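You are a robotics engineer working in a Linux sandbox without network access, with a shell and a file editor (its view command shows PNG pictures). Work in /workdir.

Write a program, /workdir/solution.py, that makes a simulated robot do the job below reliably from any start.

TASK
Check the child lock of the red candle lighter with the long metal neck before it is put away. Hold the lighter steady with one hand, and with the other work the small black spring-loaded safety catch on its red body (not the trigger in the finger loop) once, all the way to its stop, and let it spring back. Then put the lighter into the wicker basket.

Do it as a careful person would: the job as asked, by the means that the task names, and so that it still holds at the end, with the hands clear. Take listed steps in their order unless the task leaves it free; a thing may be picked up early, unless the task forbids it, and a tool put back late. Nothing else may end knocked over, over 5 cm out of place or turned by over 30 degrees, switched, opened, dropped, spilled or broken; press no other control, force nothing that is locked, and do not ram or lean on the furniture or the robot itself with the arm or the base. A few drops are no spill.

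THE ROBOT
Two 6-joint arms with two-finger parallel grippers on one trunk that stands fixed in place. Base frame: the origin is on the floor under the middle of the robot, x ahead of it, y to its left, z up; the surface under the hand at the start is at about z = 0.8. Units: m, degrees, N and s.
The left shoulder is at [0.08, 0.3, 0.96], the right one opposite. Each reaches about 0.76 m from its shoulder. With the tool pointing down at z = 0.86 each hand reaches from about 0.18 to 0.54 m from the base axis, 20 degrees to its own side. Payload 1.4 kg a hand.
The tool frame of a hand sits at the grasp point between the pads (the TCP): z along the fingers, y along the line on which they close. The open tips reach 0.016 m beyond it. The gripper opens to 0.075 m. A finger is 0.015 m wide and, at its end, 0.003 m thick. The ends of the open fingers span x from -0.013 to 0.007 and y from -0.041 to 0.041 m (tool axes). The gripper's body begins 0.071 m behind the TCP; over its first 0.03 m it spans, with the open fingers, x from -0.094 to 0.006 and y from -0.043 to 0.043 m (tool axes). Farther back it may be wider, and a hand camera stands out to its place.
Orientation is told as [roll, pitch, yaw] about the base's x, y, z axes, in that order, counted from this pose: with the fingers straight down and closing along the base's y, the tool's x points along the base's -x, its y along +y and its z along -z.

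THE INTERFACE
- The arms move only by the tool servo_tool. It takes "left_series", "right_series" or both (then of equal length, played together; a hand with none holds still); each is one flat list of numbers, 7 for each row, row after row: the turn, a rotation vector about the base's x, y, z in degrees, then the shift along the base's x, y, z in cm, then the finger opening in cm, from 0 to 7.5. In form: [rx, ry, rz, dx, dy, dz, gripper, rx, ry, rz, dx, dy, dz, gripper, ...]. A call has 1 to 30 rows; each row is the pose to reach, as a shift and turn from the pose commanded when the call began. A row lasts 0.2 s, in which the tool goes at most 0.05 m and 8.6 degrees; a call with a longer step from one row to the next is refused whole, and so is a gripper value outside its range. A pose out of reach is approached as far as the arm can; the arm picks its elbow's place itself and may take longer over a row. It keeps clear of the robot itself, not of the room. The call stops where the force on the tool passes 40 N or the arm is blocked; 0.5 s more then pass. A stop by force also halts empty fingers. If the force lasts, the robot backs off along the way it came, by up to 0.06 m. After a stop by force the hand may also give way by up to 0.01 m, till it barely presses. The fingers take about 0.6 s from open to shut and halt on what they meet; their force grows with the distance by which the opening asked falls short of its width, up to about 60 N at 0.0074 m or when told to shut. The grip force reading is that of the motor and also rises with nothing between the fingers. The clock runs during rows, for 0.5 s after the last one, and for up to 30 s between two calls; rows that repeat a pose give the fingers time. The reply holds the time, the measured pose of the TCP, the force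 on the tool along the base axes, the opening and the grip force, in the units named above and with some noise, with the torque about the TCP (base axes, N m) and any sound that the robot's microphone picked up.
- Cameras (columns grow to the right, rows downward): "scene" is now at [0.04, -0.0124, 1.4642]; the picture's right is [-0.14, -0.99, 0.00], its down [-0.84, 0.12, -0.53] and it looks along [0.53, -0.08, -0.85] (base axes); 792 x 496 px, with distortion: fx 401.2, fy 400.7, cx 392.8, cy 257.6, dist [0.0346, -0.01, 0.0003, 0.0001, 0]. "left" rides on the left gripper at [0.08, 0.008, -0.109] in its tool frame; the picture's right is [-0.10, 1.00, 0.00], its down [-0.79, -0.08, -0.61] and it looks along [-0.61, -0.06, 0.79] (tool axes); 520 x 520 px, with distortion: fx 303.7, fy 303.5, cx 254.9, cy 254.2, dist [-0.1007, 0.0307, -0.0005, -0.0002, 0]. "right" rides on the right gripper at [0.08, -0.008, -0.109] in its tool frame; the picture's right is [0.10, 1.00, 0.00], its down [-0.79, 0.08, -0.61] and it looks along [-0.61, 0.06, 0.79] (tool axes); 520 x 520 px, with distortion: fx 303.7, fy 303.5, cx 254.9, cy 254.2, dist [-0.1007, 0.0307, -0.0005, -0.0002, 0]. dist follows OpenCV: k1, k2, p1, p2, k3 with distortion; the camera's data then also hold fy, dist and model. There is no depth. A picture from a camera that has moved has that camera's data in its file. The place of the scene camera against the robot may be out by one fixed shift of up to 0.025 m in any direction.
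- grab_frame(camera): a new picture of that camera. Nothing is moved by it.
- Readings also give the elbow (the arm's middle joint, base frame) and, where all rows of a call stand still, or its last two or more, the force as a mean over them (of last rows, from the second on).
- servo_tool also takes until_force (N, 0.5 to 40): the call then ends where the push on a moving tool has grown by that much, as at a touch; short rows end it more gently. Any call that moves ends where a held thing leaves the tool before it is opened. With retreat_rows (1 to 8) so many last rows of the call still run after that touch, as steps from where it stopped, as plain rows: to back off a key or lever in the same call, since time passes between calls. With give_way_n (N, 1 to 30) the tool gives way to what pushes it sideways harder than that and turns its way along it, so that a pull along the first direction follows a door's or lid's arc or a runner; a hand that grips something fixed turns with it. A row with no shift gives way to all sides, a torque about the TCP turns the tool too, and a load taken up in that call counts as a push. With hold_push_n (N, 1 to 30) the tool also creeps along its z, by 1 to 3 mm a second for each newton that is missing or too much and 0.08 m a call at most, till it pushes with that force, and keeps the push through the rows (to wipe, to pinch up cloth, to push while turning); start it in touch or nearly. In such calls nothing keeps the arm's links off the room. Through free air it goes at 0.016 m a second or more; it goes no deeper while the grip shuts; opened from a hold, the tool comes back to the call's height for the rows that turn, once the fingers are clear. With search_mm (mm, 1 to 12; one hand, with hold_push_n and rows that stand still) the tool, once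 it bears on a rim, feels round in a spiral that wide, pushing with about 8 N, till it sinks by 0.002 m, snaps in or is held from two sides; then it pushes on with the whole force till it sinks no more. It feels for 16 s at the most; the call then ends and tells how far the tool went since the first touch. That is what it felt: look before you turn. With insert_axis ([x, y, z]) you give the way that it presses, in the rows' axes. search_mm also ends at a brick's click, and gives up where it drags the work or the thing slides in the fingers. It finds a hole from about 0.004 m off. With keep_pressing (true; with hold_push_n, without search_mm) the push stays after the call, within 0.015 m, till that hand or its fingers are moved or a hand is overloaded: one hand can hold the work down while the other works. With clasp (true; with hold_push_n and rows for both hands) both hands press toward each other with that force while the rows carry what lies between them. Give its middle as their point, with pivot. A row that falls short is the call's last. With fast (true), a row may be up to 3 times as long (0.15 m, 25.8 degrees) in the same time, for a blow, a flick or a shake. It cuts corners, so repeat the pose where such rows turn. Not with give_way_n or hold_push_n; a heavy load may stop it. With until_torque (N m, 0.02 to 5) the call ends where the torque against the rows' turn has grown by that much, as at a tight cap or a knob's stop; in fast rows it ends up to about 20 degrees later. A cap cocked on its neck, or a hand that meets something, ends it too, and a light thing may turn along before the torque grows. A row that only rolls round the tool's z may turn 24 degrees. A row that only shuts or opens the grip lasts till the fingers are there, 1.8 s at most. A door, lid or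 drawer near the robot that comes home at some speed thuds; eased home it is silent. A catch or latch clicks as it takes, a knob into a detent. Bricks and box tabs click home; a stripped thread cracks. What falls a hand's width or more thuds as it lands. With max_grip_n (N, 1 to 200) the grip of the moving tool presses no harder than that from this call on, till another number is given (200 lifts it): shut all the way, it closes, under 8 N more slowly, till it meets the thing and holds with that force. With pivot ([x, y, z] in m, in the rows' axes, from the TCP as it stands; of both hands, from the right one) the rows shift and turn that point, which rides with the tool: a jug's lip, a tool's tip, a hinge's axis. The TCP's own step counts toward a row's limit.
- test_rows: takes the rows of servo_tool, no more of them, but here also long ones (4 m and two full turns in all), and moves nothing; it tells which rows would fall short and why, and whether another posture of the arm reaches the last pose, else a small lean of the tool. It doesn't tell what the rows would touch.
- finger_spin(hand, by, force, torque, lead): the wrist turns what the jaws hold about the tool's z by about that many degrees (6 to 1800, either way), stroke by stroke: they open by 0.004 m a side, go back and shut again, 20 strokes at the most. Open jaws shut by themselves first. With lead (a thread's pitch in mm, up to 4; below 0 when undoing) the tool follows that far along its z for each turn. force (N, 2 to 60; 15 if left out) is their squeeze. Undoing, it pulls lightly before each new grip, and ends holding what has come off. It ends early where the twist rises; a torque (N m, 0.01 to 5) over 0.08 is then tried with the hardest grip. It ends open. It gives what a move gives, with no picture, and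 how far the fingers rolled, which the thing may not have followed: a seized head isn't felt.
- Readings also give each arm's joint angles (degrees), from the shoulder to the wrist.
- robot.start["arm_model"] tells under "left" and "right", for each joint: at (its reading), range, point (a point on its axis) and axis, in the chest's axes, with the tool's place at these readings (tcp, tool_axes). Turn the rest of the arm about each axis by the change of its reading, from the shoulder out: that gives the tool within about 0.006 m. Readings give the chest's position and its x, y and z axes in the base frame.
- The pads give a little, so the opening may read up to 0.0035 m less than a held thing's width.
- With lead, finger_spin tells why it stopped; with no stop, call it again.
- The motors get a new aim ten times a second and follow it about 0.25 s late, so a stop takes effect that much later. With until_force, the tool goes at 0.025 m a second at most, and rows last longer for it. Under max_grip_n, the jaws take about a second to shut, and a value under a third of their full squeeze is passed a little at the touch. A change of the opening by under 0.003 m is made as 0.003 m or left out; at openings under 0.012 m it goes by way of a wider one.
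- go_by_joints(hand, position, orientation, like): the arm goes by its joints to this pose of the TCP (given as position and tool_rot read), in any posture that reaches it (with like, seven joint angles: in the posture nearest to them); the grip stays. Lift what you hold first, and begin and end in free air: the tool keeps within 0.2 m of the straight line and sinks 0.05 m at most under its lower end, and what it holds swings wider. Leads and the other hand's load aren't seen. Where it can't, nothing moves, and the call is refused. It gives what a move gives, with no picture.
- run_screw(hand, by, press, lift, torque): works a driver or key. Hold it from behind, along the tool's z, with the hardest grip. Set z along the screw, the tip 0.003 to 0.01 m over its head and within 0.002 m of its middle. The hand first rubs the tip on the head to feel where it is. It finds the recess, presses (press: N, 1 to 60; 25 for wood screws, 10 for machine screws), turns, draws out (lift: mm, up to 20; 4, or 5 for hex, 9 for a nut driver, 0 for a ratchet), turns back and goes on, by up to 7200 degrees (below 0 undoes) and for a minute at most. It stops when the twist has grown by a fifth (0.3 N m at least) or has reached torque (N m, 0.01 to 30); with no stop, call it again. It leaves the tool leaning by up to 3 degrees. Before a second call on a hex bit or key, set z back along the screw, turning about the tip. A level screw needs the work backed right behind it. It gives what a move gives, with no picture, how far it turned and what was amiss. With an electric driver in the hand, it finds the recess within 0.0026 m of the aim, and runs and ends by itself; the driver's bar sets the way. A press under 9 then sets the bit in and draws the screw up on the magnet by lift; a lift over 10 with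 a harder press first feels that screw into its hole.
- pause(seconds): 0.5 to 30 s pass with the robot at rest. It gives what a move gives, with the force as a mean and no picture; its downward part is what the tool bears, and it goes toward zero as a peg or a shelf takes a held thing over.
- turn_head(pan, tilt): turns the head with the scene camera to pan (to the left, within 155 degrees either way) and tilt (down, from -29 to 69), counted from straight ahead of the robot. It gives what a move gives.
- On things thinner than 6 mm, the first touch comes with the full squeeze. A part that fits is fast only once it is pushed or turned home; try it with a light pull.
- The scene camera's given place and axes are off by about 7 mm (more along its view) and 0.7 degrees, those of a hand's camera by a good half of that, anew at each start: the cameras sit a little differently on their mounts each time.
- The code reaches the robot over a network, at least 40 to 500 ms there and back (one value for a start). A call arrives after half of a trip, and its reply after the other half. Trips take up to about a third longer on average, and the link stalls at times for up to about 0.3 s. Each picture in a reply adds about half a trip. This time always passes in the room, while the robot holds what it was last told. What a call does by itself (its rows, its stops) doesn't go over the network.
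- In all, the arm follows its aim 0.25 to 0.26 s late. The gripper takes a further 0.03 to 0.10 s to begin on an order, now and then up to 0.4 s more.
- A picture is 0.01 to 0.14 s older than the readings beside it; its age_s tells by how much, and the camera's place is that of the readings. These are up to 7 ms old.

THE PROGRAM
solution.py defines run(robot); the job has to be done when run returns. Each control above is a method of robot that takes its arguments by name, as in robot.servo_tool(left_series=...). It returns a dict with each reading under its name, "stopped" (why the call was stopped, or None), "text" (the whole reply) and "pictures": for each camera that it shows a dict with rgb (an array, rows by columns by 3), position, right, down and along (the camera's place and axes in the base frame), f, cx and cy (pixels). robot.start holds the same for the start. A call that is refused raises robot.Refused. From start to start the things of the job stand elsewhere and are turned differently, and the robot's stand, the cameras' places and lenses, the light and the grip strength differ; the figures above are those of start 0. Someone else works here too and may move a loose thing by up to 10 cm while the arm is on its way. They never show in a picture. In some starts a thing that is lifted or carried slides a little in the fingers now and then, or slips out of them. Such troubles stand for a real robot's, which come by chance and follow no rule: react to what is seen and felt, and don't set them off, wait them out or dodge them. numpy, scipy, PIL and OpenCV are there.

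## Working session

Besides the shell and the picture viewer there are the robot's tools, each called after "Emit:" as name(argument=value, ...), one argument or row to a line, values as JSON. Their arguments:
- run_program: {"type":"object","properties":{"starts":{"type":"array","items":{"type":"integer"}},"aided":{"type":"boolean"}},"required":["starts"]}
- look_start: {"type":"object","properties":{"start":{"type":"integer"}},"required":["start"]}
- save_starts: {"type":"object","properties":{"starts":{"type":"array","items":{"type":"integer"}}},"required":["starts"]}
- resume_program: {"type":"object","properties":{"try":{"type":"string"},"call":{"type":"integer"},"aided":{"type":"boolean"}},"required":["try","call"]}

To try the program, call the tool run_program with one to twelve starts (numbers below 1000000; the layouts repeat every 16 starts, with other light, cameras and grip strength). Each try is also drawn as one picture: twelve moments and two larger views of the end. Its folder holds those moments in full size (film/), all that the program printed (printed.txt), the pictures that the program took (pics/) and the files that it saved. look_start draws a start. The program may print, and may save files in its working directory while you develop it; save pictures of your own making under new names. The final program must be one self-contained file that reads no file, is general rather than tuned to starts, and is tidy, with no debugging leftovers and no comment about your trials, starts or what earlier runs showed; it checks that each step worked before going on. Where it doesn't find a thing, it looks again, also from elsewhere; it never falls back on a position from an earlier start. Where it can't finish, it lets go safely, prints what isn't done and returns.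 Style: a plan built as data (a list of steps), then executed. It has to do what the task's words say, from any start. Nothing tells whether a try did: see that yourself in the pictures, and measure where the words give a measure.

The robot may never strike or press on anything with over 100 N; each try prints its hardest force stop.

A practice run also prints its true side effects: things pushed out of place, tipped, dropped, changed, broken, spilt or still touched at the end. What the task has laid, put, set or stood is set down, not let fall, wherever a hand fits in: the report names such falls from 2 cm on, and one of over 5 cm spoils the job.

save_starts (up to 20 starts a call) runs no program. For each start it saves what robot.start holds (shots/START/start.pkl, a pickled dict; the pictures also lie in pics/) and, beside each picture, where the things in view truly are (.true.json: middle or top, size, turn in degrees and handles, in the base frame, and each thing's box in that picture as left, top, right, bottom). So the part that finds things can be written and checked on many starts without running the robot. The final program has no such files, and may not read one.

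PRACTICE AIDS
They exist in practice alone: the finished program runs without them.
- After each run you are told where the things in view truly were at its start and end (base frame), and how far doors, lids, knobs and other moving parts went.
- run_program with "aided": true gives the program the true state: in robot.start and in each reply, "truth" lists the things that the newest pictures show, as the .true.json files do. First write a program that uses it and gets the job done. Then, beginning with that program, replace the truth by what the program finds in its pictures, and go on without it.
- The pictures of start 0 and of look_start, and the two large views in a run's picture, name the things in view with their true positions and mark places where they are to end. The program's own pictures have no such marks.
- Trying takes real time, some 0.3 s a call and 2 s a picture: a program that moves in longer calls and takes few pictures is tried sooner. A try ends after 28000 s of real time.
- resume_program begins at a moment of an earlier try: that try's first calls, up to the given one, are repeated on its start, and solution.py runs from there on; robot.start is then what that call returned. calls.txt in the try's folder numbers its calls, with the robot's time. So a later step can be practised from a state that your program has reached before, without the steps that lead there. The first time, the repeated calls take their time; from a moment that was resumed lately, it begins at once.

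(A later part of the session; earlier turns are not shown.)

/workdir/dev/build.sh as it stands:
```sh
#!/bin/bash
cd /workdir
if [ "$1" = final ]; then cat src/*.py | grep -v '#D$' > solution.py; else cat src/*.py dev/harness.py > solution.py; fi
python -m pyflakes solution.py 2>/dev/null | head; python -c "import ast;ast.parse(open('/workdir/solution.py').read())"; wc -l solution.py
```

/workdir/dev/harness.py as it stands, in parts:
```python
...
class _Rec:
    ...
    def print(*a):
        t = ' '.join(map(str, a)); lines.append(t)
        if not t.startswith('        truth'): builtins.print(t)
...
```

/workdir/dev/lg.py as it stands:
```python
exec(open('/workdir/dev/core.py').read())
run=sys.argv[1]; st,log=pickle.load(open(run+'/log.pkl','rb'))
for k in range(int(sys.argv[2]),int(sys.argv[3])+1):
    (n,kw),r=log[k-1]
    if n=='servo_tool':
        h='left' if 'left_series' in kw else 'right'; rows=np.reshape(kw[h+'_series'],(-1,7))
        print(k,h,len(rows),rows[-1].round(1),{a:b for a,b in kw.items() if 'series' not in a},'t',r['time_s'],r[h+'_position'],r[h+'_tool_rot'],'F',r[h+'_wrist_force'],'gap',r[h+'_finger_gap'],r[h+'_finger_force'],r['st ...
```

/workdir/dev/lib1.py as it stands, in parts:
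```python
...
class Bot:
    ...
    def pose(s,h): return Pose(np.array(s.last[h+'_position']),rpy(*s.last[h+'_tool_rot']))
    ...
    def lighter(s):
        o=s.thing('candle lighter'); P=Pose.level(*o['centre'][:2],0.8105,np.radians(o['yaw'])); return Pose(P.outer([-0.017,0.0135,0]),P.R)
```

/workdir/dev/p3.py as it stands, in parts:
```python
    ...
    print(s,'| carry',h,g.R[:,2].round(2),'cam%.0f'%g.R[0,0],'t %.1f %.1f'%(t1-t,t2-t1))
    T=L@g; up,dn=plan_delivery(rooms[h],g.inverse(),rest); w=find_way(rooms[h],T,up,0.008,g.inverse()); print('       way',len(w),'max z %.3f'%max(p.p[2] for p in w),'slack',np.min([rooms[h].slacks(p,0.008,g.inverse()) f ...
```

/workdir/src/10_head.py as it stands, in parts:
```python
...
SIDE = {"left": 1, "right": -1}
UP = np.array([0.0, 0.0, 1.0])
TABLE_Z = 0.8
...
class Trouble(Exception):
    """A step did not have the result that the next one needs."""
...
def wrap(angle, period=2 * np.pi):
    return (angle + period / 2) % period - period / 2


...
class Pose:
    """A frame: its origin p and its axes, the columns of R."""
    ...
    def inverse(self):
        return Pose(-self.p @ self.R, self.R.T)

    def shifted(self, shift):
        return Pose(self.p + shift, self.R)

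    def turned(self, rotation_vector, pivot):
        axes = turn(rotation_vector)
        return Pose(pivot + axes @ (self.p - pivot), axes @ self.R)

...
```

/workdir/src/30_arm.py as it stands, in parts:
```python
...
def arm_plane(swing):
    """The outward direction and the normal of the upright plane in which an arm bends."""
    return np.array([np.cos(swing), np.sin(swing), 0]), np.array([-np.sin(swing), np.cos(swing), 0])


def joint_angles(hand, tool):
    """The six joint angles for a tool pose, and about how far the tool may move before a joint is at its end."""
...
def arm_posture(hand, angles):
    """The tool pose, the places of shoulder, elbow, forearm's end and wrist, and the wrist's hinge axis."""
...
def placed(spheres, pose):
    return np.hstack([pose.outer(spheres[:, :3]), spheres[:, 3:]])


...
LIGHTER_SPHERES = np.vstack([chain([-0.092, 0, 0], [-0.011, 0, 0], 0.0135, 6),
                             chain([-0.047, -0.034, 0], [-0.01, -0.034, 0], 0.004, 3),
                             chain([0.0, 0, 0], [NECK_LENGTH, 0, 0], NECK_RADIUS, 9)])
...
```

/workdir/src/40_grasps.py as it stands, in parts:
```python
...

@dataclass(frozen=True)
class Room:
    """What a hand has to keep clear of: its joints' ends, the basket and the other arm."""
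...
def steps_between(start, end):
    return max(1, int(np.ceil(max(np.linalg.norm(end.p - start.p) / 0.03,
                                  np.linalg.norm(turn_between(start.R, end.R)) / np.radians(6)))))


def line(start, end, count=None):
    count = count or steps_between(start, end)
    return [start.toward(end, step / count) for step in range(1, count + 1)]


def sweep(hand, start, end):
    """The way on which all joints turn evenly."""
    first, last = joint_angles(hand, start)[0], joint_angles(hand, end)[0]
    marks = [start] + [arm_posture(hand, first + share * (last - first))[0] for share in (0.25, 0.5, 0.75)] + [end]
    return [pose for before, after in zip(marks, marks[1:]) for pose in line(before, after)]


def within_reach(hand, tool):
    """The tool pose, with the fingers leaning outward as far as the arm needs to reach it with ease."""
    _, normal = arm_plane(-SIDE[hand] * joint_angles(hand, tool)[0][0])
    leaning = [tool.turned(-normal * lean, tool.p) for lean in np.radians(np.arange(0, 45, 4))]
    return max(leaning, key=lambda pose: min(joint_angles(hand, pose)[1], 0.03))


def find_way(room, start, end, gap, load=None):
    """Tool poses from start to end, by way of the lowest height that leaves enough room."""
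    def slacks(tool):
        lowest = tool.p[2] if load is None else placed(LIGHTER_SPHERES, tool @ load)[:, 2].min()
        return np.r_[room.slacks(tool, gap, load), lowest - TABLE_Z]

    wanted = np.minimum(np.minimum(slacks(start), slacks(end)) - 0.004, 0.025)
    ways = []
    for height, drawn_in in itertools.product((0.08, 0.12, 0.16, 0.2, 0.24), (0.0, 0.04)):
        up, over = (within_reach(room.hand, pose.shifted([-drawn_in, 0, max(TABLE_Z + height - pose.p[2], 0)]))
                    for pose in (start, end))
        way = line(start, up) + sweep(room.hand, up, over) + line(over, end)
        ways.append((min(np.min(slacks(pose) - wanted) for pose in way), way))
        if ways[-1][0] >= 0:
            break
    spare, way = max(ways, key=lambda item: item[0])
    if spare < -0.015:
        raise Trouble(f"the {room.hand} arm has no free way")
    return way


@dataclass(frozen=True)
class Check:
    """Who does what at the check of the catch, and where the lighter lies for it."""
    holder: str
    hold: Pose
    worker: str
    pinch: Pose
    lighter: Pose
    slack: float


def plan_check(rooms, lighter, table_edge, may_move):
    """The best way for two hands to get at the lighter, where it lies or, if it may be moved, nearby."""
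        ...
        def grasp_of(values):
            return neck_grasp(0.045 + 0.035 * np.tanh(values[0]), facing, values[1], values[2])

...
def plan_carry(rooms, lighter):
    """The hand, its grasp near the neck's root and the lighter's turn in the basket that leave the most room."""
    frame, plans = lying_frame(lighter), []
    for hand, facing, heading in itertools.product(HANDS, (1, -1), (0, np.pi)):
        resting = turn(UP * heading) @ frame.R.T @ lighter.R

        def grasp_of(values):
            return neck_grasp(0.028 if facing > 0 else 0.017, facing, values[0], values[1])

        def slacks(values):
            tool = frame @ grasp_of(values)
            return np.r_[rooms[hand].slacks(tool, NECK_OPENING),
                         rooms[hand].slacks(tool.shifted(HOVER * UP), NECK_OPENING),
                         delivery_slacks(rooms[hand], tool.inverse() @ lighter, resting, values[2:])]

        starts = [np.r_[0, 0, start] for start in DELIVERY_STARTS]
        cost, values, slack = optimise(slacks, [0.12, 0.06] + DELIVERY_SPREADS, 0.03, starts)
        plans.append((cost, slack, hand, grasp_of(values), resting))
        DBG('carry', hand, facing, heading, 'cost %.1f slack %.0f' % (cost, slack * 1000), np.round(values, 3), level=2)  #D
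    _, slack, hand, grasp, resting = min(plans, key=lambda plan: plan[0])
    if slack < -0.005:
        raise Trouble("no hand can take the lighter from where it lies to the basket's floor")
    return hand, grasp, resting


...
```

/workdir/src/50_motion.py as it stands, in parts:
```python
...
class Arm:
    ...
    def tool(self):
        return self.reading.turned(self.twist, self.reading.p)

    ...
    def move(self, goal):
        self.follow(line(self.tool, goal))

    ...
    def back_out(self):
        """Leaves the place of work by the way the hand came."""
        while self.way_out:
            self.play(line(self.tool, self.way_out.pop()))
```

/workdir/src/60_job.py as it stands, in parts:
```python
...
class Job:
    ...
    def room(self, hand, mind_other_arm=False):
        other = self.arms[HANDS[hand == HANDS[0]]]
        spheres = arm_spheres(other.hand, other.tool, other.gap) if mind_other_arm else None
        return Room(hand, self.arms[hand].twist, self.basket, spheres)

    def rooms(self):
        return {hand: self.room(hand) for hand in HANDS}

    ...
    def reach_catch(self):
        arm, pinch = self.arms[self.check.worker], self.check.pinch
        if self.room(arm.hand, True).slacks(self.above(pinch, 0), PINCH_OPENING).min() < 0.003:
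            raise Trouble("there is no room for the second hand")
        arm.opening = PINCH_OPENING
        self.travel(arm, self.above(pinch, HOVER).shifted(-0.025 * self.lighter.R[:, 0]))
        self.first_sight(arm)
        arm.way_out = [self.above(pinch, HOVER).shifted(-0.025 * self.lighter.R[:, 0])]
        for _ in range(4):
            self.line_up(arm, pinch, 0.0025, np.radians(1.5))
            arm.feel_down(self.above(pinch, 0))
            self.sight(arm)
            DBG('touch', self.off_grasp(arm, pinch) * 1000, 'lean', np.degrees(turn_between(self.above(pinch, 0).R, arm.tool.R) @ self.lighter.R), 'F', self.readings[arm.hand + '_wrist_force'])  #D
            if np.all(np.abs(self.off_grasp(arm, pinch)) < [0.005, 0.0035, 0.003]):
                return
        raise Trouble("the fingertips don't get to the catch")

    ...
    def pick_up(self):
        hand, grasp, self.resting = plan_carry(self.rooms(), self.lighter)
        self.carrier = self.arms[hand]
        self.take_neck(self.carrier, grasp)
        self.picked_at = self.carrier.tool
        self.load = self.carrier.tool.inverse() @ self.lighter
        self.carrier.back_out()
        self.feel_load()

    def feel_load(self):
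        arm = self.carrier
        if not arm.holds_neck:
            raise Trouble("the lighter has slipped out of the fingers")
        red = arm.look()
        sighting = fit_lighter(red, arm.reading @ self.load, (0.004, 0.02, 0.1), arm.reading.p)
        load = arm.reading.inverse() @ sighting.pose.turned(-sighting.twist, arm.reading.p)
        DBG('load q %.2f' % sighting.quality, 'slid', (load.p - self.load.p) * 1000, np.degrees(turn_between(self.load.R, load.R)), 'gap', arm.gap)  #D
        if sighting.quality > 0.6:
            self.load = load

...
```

```bash
cd /workdir && cut -c1-170 runs/009_start0/dbg.txt | grep -v "^\[.*== \(survey\|make_room\|park\)" | grep -v "\] sight" | head -50; python dev/lg.py runs/009_start0 56 66 | cut -c1-230
```

```text
        truth 1 -0.0 -0.0 [0.341, 0.056, 0.81] 101.0 0
[1] survey None lighter [0.333 0.045 0.81 ] 101.2 basket [0.674 0.036 0.8  ] 90.3 edge 0.299
[1] check left slack 27
[1] == hold
        truth 4 -0.0 -0.0 [0.351, -0.02, 0.81] 104.0 0
[4] first sight left q 0.84 offset [  2.6 -87.7  -3.9] twist [-0.666 -0.843 -0.744]
check the child lock: the lighter isn't where it was last seen
[6] survey None lighter [ 0.344 -0.032  0.81 ] 103.7 basket [0.673 0.036 0.8  ] 90.4 edge 0.298
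[6] check left slack 28
[6] == hold
[8] first sight left q 0.89 offset [-3.4 -7.5 -3.9] twist [-0.727 -0.548  0.863]
[14] touch True [-3.7 -1.7  3.7] F [0.2, 0.2, 0.7]
[16] gap 0.007
[16] == reach_catch
        truth 18 -0.0 -0.0 [0.35, -0.021, 0.811] 103.0 0
[18] first sight right q 1.00 offset [-2.8 10.   2.2] twist [-0.8  2.2  3.6]
[25] touch [-2.4  3.7  0.9] lean [ 0.827  0.597 -0.188] F [-0.4, 1.1, 0.6]
[30] touch [ 1.9 -4.4 -0.4] lean [-1.4 -0.9  0.1] F [-4.7, -4.9, -0.6]
        truth 37 -0.0 -0.0 [0.35, -0.021, 0.81] 103.0 0
[37] touch [-0.355  0.778  0.174] lean [-0.165 -0.111  0.167] F [0.9, 1.3, 0.4]
[37] == work_catch
[38] catch 0.4 gap 0.054 grip 0.1
[41] catch -0.0 gap 0.044 grip 0.1
        truth 43 0.012 -0.0 [0.35, -0.022, 0.811] 103.0 0
[43] catch 12.4 gap 0.0276 grip 29.6
[45] catch 12.4 gap 0.0274 grip 36.0
        truth 47 -0.0 -0.0 [0.35, -0.02, 0.81] 103.0 0
[47] catch 0.4 gap 0.0545 grip 0.1
[47] == release
[53] survey None lighter [ 0.339 -0.039  0.81 ] 103.5 basket [0.67  0.029 0.8  ] 90.3 edge 0.295
[53] == pick_up
[55] first sight right q 1.00 offset [-9.6  7.2  2.6] twist [-1.   2.8  4.3]
[60] touch True [-1.6 -0.5  3.2] F [-2.2, -4.4, 0.9]
[62] gap 0.0071
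        truth 64 -0.0 -0.0 [0.347, -0.018, 0.858] 103.0 1
[64] load q 0.98 slid [-0.056  0.429 -0.789] [-1.2 -1.3 -0.3] gap 0.0074
[64] == carry
[64] delivery slack 13 [ 0.01  -0.02   0.096 -0.721  0.29 ]
      STOP 65 stopped in row 5 (right hand): the held thing left the tool; the commanded pose is now the measured one
put the lighter into the basket: the right arm was stopped: stopped in row 5 (right hand): the held thing left the tool; the commanded pose is now the measured one
        truth 68 -0.0 None [0.307, 0.028, 0.143] 19.0 121
put the lighter into the basket: the lighter isn't in sight
put the lighter into the basket: the lighter isn't in sight
not done: put the lighter into the basket
56 right 3 [-2.5 -4.4  0.1 -1.   1.  -4.6  4. ] {} t 93.6 [0.3256, -0.0096, 0.8364] [-3.6, 10.9, 98.9] F [0.0, -1.1, 0.9] gap 0.0405 0.1 
58 right 11 [-0.9  1.3 -0.7 -0.2  0.  -4.7  4. ] {'until_force': 8} t 96.8 [0.3247, -0.0111, 0.8223] [-2.8, 11.8, 98.8] F [-1.3, -1.2, 0.8] gap 0.0405 0.0 stopped in row 10 (right hand): the force on the tool changed by as much as
59 right 8 [ 0.2  0.7 -0.4 -0.1  0.2 -3.3  4. ] {'until_force': 8} t 98.4 [0.3247, -0.0106, 0.8207] [-2.6, 12.1, 98.7] F [2.0, 2.6, -0.8] gap 0.0405 0.1 stopped in row 4 (right hand): the force on the tool changed by as much as wa
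60 right 7 [ 0.5  0.6 -0.3 -0.1  0.1 -3.1  4. ] {'until_force': 8} t 99.5 [0.3245, -0.0106, 0.8206] [-2.5, 12.2, 98.7] F [-2.2, -4.4, 0.9] gap 0.0405 0.0 stopped in row 2 (right hand): the force on the tool changed by as much as w
62 right 3 [0. 0. 0. 0. 0. 0. 0.] {'max_grip_n': 200} t 101.6 [0.3247, -0.0097, 0.8212] [-2.4, 12.1, 98.7] F [-2.3, -4.8, 0.4] gap 0.0071 60.5 
63 right 2 [ 0.5  0.4 -0.3 -0.  -0.1  5.6  0. ] {} t 102.7 [0.3238, -0.0101, 0.8702] [-1.3, 11.8, 98.7] F [-0.6, -0.1, -3.7] gap 0.0074 59.7 
65 right 24 [  44.4   -9.8 -106.5   10.9    4.3   10.8    0. ] {} t 105.5 [0.2947, -0.0108, 0.9794] [-11.4, -1.0, 97.6] F [0.1, 0.0, -1.1] gap 0.0 40.4 stopped in row 5 (right hand): the held thing left the tool; the commanded pos
66 right 3 [0. 0. 0. 0. 0. 0. 4.] {'max_grip_n': 200} t 107.0 [0.2947, -0.0108, 0.9794] [-11.4, -1.0, 97.6] F [0.2, -1.1, -0.6] gap 0.04 0.0 
```

View /workdir/runs/009_start0/film.png

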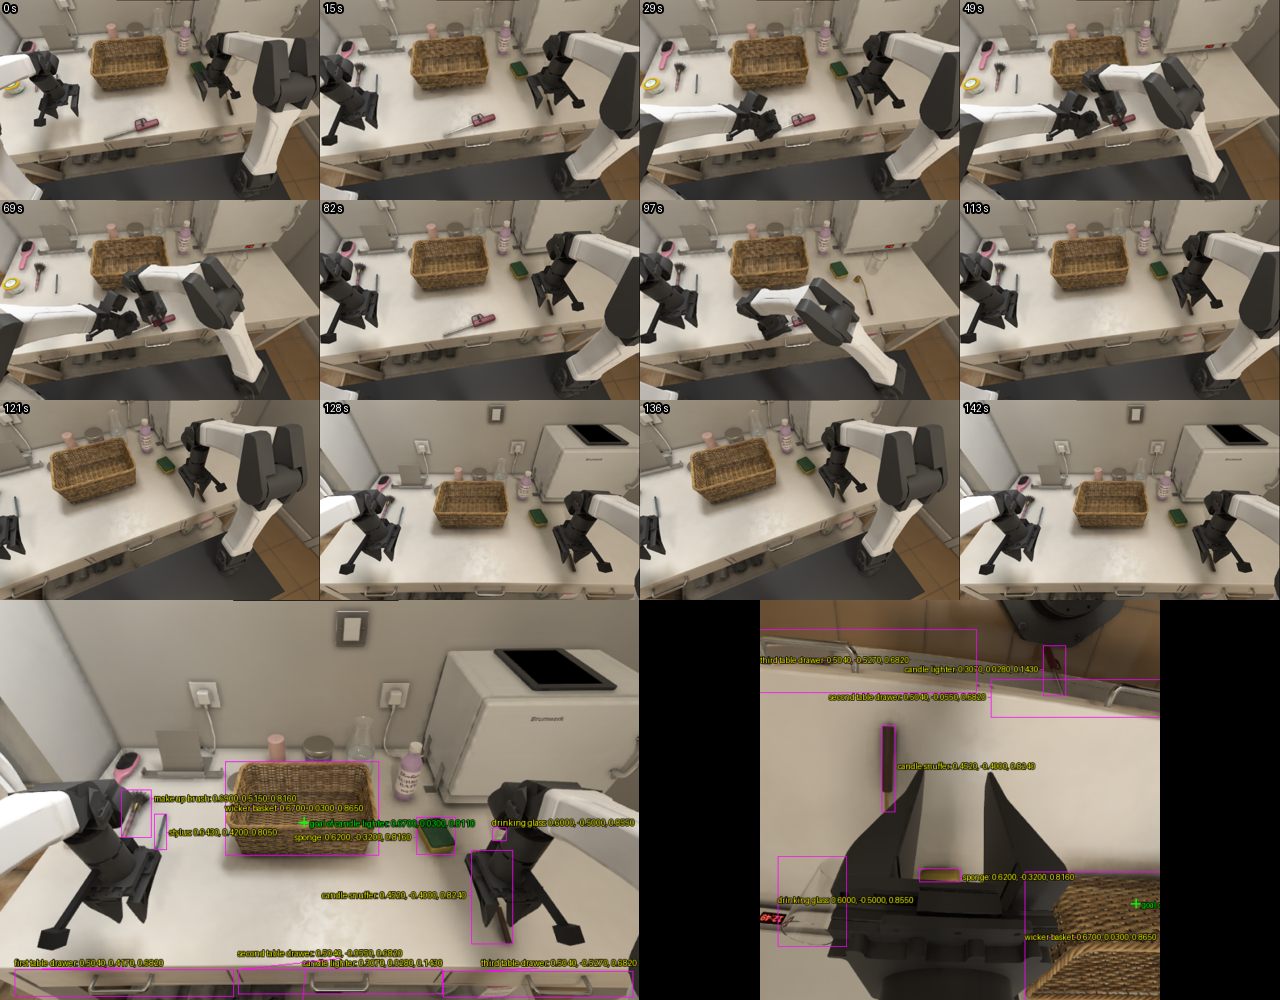

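```bash
cd /workdir && python - <<'EOF'
s=open('src/40_grasps.py').read()
a=s.index('def sweep'); b=s.index('@dataclass(frozen=True)\nclass Check')
s=s[:a]+'''def within_reach(hand, tool):
    """The tool pose, with the fingers leaning outward as far as the arm needs to reach it with ease."""
    _, normal = arm_plane(-SIDE[hand] * joint_angles(hand, tool)[0][0])
    leaning = [tool.turned(-normal * lean, tool.p) for lean in np.radians(np.arange(0, 45, 4))]
    return max(leaning, key=lambda pose: min(joint_angles(hand, pose)[1], 0.025))


def sweep(hand, start, end):
    """A straight way on which the tool turns the way round that the wrist allows."""
    first, last = joint_angles(hand, start)[0], joint_angles(hand, end)[0]
    shares = np.linspace(0, 1, min(steps_between(start, end), 4) + 1)[1:-1]
    marks = [Pose(start.p + share * (end.p - start.p), arm_posture(hand, first + share * (last - first))[0].R)
             for share in shares]
    marks = [start] + [within_reach(hand, mark) for mark in marks] + [end]
    return [pose for before, after in zip(marks, marks[1:]) for pose in line(before, after)]


def rising_places(hand, start, end, load):
    """Poses, best first, from which to rise. A load first goes low toward its goal, away from the table's edge."""
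    if load is not None:
        ahead = (end.p - start.p) * [1, 1, 0]
        heading = wrap((end @ load).yaw - (start @ load).yaw)
        for share, yaw in itertools.product(np.arange(0.7, -0.25, -0.1), (heading, 0.0)):
            yield within_reach(hand, start.turned(yaw * UP, start.p).shifted(share * ahead))
    yield start


def find_way(room, start, end, gap, load=None):
    """Tool poses from start to end, by way of the lowest height that leaves enough room."""
    def slacks(tool):
        lowest = tool.p[2] if load is None else placed(LIGHTER_SPHERES, tool @ load)[:, 2].min()
        return np.r_[room.slacks(tool, gap, load), lowest - TABLE_Z]

    def spare(way):
        return min(np.min(slacks(pose) - wanted) for pose in way)

    hand, ways = room.hand, []
    wanted = np.minimum(np.minimum(slacks(start), slacks(end)) - 0.006, 0.022)
    for foot in rising_places(hand, start, end, load):
        lead = sweep(hand, start, foot)
        if foot is not start and spare(lead) < 0:
            continue
        for height in TABLE_Z + np.array([0.08, 0.12, 0.16, 0.2, 0.24]):
            up, over = (within_reach(hand, pose.shifted(max(height - pose.p[2], 0) * UP)) for pose in (foot, end))
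            way = lead + line(foot, up) + sweep(hand, up, over) + line(over, end)
            ways.append((spare(way), way))
            if ways[-1][0] >= 0:
                return way
    best, way = max(ways, key=lambda item: item[0])
    if best < -0.015:
        raise Trouble(f"the {hand} arm has no free way")
    return way


'''+s[b:]
s=s.replace("        plans.append((cost, slack, hand, grasp_of(values), resting))\n","        swing = wrap(rooms[hand].basket.yaw + heading - lighter.yaw)\n        plans.append((cost + swing ** 2, slack, hand, grasp_of(values), resting))\n")
open('src/40_grasps.py','w').write(s)
s=open('src/60_job.py').read()
s=s.replace("        self.carrier.back_out()\n        self.feel_load()","        self.carrier.move(self.picked_at.shifted(0.04 * UP))\n        self.feel_load()")
s=s.replace("[0.005, 0.0035, 0.003]","[0.005, 0.0042, 0.003]")
s=s.replace("        arm = self.carrier\n        above, _ =","        arm = self.carrier\n        arm.way_out = []\n        above, _ =")
open('src/60_job.py','w').write(s)
s=open('dev/p3.py').read()
s=s.replace("w=find_way(rooms[h],T,up,0.008,g.inverse());","t=time.time(); w=find_way(rooms[h],T.shifted(0.03*UP),up,0.008,g.inverse()); print('       rise at %.3f from edge, t %.1f'%([p for p in w if p.p[2]>0.87][0].p[0]-E,time.time()-t),end='');")
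open('dev/p3.py','w').write(s)
EOF
python dev/p3.py 1 | cut -c1-190 | sed 's/.*| carry/carry/' | paste - - - | sed 's/  */ /g' | cut -c1-230; dev/build.sh
```

```text
carry left [ 0.03 0. -1. ] cam1 t 0.1 1.7	 delivery slack 13 [ 0.029 -0.033 -0.182 -0.736 0.266]	 rise at 0.157 from edge, t 0.1 way 41 max z 0.994 slack [0.027 0.028 0.026] [ 46. 37. 95. 50. 91. -33.] [20. 71. 40. 27. 95. 97.]
carry right [-0.04 0. -1. ] cam-1 t 0.4 1.9	 delivery slack 13 [ 0.005 -0.026 0.188 -0.744 0.267]	 rise at 0.161 from edge, t 0.1 way 16 max z 0.994 slack [0.029 0.03 0.033] [ 27. 31. 104. 44. 88. 98.] [20. 71. 39. 27. 94. 97.]
carry right [ 0.13 -0.02 -0.99] cam-1 t 0.3 1.6	 delivery slack 28 [-0.023 -0.014 0.019 -0.398 -0.116]	 rise at 0.177 from edge, t 0.1 way 16 max z 0.982 slack [0.029 0.024 0.025] [ 51. 32. 101. 41. 85. -48.] [ 33. 64. 46. 46. 96.
carry right [ 0.08 -0.02 -1. ] cam-1 t 0.1 1.8	 delivery slack 29 [-0.023 -0.004 0.019 -0.334 -0.097]	 rise at 0.170 from edge, t 0.1 way 16 max z 0.982 slack [0.03 0.025 0.025] [ 50. 27. 109. 40. 88. -44.] [ 29. 58. 55. 46. 95. -
carry right [-0.07 0.02 -1. ] cam1 t 0.3 2.0	 delivery slack 29 [-0.012 0.006 0.018 0.361 -0.099]	 rise at 0.142 from edge, t 0.1 way 21 max z 0.984 slack [0.029 0.027 0.03 ] [ 42. 30. 104. 41. 90. -9.] [ 25. 60. 53. 46. 94. -69.]
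carry left [-0.12 -0.01 -0.99] cam-1 t 0.3 1.6	 delivery slack 30 [-0.013 0.002 -0.166 -0.357 -0.067]	 rise at 0.116 from edge, t 0.1 way 14 max z 0.981 slack [0.03 0.026 0.03 ] [ 39. 34. 100. 43. 84. 107.] [ 25. 62. 50. 45. 90. 1
carry right [ 0.21 -0.03 -0.98] cam-1 t 0.1 1.6	 delivery slack 27 [-0.022 -0.02 -0.01 -0.497 0.115]	 rise at 0.120 from edge, t 0.1 way 16 max z 0.981 slack [0.029 0.023 0.025] [ 40. 27. 109. 33. 84. -36.] [ 28. 66. 45. 37. 91. -
carry right [-0.11 0.02 -0.99] cam1 t 0.0 1.8	 delivery slack 23 [ 0.011 -0.035 0.173 -0.636 0.217]	 rise at 0.164 from edge, t 0.1 way 17 max z 0.991 slack [0.028 0.029 0.026] [ 59. 57. 57. 62. 86. -53.] [ 29. 67. 44. 31. 95. -75
carry left [-0.07 -0.02 -1. ] cam-1 t 0.3 1.5	 delivery slack 29 [-0.012 -0.011 -0.061 -0.409 -0.062]	 rise at 0.168 from edge, t 0.1 way 17 max z 0.981 slack [0.023 0.023 0.027] [ 29. 20. 121. 36. 87. 100.] [ 25. 65. 46. 45. 94. 
carry right [-0.1 0.02 -1. ] cam1 t 0.3 1.6	 delivery slack 29 [-0.012 0.008 0.034 0.371 -0.121]	 rise at 0.135 from edge, t 0.1 way 16 max z 0.984 slack [0.029 0.025 0.029] [ 58. 53. 65. 57. 88. -29.] [ 31. 61. 50. 46. 95. -65.]
carry right [ 0.2 -0.01 -0.98] cam1 t 0.1 1.9	 delivery slack 29 [-0.017 -0.002 -0.001 -0.335 -0.091]	 rise at 0.158 from edge, t 0.1 way 15 max z 0.981 slack [0.03 0.026 0.028] [ 31. 32. 106. 38. 79. 107.] [ 17. 64. 49. 46. 85. 1
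carry right [-0.13 0.02 -0.99] cam1 t 0.1 2.0	 delivery slack 28 [-0.011 0.015 0.024 0.443 -0.032]	 rise at 0.156 from edge, t 0.1 way 17 max z 0.987 slack [0.03 0.027 0.032] [ 54. 32. 101. 40. 87. -36.] [ 26. 64. 45. 43. 94. -68.
carry right [-0.08 0.02 -1. ] cam1 t 0.0 1.7	 delivery slack 28 [ 0.011 -0.021 -0.008 -0.527 0.085]	 rise at 0.195 from edge, t 0.1 way 15 max z 0.989 slack [0.026 0.027 0.032] [ 47. 53. 64. 60. 87. -56.] [ 19. 65. 45. 39. 95. -75
carry right [-0.07 -0. -1. ] cam1 t 0.0 1.4	 delivery slack 23 [ 0.007 -0.037 0.212 -0.668 0.212]	 rise at 0.171 from edge, t 0.1 way 21 max z 0.992 slack [0.03 0.028 0.029] [ 45. 37. 93. 46. 88. -26.] [ 29. 68. 43. 31. 96. -77.]
carry left [-0.16 0.02 -0.99] cam1 t 0.3 1.9	 delivery slack 28 [-0.026 0.022 0.335 0.456 -0.079]	 rise at 0.103 from edge, t 0.1 way 27 max z 0.987 slack [0.029 0.023 0.027] [ 61. 33. 100. 39. 85. -24.] [26. 64. 45. 44. 78. 50.]
carry left [-0.1 -0.02 -0.99] cam1 t 0.4 1.7	 delivery slack 29 [ 0.012 0.008 -0.046 0.359 -0.121]	 rise at 0.141 from edge, t 0.1 way 17 max z 0.982 slack [0.029 0.024 0.029] [ 62. 36. 95. 45. 86. -56.] [ 37. 61. 51. 46. 95. -64.
1180 solution.py
```

```bash
cd /workdir && ls && ls runs && wc -l src/*.py && cat dev/build.sh && cat src/10_head.py src/15_dbg.py
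```

```text
dev
pics
runs
shots
solution.py
src
start0
002_start0
003_start0
004_start0
004_start13
005_start0
006_start0
007_start0
008_start0
009_start0
  131 src/10_head.py
    3 src/15_dbg.py
  239 src/20_vision.py
   62 src/22_basket.py
   10 src/23_table.py
  102 src/30_arm.py
  240 src/40_grasps.py
   84 src/50_motion.py
  255 src/60_job.py
   23 src/90_run.py
 1149 total
#!/bin/bash
cd /workdir
if [ "$1" = final ]; then cat src/*.py | grep -v '#D$' > solution.py; else cat src/*.py dev/harness.py > solution.py; fi
python -m pyflakes solution.py 2>/dev/null | head; python -c "import ast;ast.parse(open('/workdir/solution.py').read())"; wc -l solution.py
"""Check the child lock of the candle lighter, then lay the lighter in the wicker basket.

One hand holds the lighter on the table by its neck. The other hand, shut, slides the safety catch to
its stop with its fingertips while its camera measures the travel, and lets the catch spring back.
The lighter is then carried to the basket and set down on its floor.

Lengths are in metres and angles in radians, unless a name or a comment says otherwise.
"""
import functools
import itertools
from dataclasses import dataclass, replace

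import cv2
import numpy as np
from scipy import ndimage
from scipy.optimize import least_squares
from scipy.spatial.distance import cdist
from scipy.spatial.transform import Rotation

HANDS = ("left", "right")
SIDE = {"left": 1, "right": -1}
UP = np.array([0.0, 0.0, 1.0])
TABLE_Z = 0.8
OPEN = 0.075
FINGERTIP = np.array([0.0058, 0.0, 0.0163])
FINGERTIP_HALF_THICKNESS = 0.002
# Cross-sections of a finger: tool z, the least tool x, and the thickness.
FINGER_SECTIONS = ((0.016, -0.004, 0.003), (0.0, -0.02, 0.007), (-0.02, -0.045, 0.016), (-0.048, -0.09, 0.026))

# The lighter's frame: origin where the neck leaves the body, x along the neck, z up, the loop at -y.
BODY_HALF = np.array([0.0517, 0.0133, 0.0105])
BODY_ROUNDING = 0.007
LOOP = np.array([[-57.1, -13.0], [-50.6, -32.8], [-46.3, -37.2], [-10.6, -37.2], [-6.3, -32.8], [-2.2, -13.0]]) / 1000
LOOP_RADIUS = 0.0022
NECK_LENGTH = 0.137
NECK_RADIUS = 0.004
CATCH_CENTRE = np.array([-0.033, 0.0, 0.0123])
CATCH_HALF = np.array([0.006, 0.0051, 0.0021])
CATCH_ROUNDING = 0.0011
CATCH_TRAVEL = 0.012

# Half length and half width of the basket's outside at the rim and at the foot.
BASKET_RIM = np.array([0.178, 0.122])
BASKET_FOOT = np.array([0.163, 0.104])
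BASKET_HEIGHT = 0.13
BASKET_ROUNDING = 0.027
BASKET_WALL = 0.012
BASKET_FLOOR = 0.008


class Trouble(Exception):
    """A step did not have the result that the next one needs."""


# ---------------------------------------------------------------- geometry

def unit(vector):
    return np.asarray(vector, float) / np.linalg.norm(vector)


def turn(rotation_vector):
    return Rotation.from_rotvec(rotation_vector).as_matrix()


def turn_between(start, end):
    return Rotation.from_matrix(end @ start.T).as_rotvec()


def wrap(angle, period=2 * np.pi):
    return (angle + period / 2) % period - period / 2


@dataclass(frozen=True)
class Pose:
    """A frame: its origin p and its axes, the columns of R."""
    p: np.ndarray
    R: np.ndarray

    @classmethod
    def level(cls, x, y, z, yaw):
        return cls(np.array([x, y, z], float), turn(UP * yaw))

    @property
    def yaw(self):
        return np.arctan2(self.R[1, 0], self.R[0, 0])

    def outer(self, points):
        return np.asarray(points) @ self.R.T + self.p

    def inner(self, points):
        return (np.asarray(points) - self.p) @ self.R

    def __matmul__(self, other):
        return Pose(self.outer(other.p), self.R @ other.R)

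    def inverse(self):
        return Pose(-self.p @ self.R, self.R.T)

    def shifted(self, shift):
        return Pose(self.p + shift, self.R)

    def turned(self, rotation_vector, pivot):
        axes = turn(rotation_vector)
        return Pose(pivot + axes @ (self.p - pivot), axes @ self.R)

    def toward(self, other, share):
        return Pose(self.p + share * (other.p - self.p), turn(share * turn_between(self.R, other.R)) @ self.R)


def box_distance(points, half, rounding):
    """Signed distance from points to a rounded box about the origin."""
    beyond = np.abs(points) - (half - rounding)
    return np.linalg.norm(np.maximum(beyond, 0), axis=-1) + np.minimum(beyond.max(-1), 0) - rounding


def red_parts_distance(points):
    """Signed distance from points in the lighter's frame to its body and finger loop."""
    distance = box_distance(points + [BODY_HALF[0], 0, 0], BODY_HALF, BODY_ROUNDING)
    for start, end in zip(LOOP, LOOP[1:]):
        flat, bar = points[..., :2] - start, end - start
        aside = flat - np.clip(flat @ bar / (bar @ bar), 0, 1)[..., None] * bar
        distance = np.minimum(distance, np.sqrt((aside ** 2).sum(-1) + points[..., 2] ** 2) - LOOP_RADIUS)
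    return distance




def basket_outside(points):
    """How far points in the basket's frame lie outside its wall, at their own height."""
    share = np.clip(points[..., 2:] / BASKET_HEIGHT, 0, 1)
    return box_distance(points[..., :2], BASKET_FOOT + share * (BASKET_RIM - BASKET_FOOT), BASKET_ROUNDING)
DBG_LEVEL = 1  #D
def DBG(*a, level=1):  #D
    if level <= DBG_LEVEL: print('   ', *a)  #D
```

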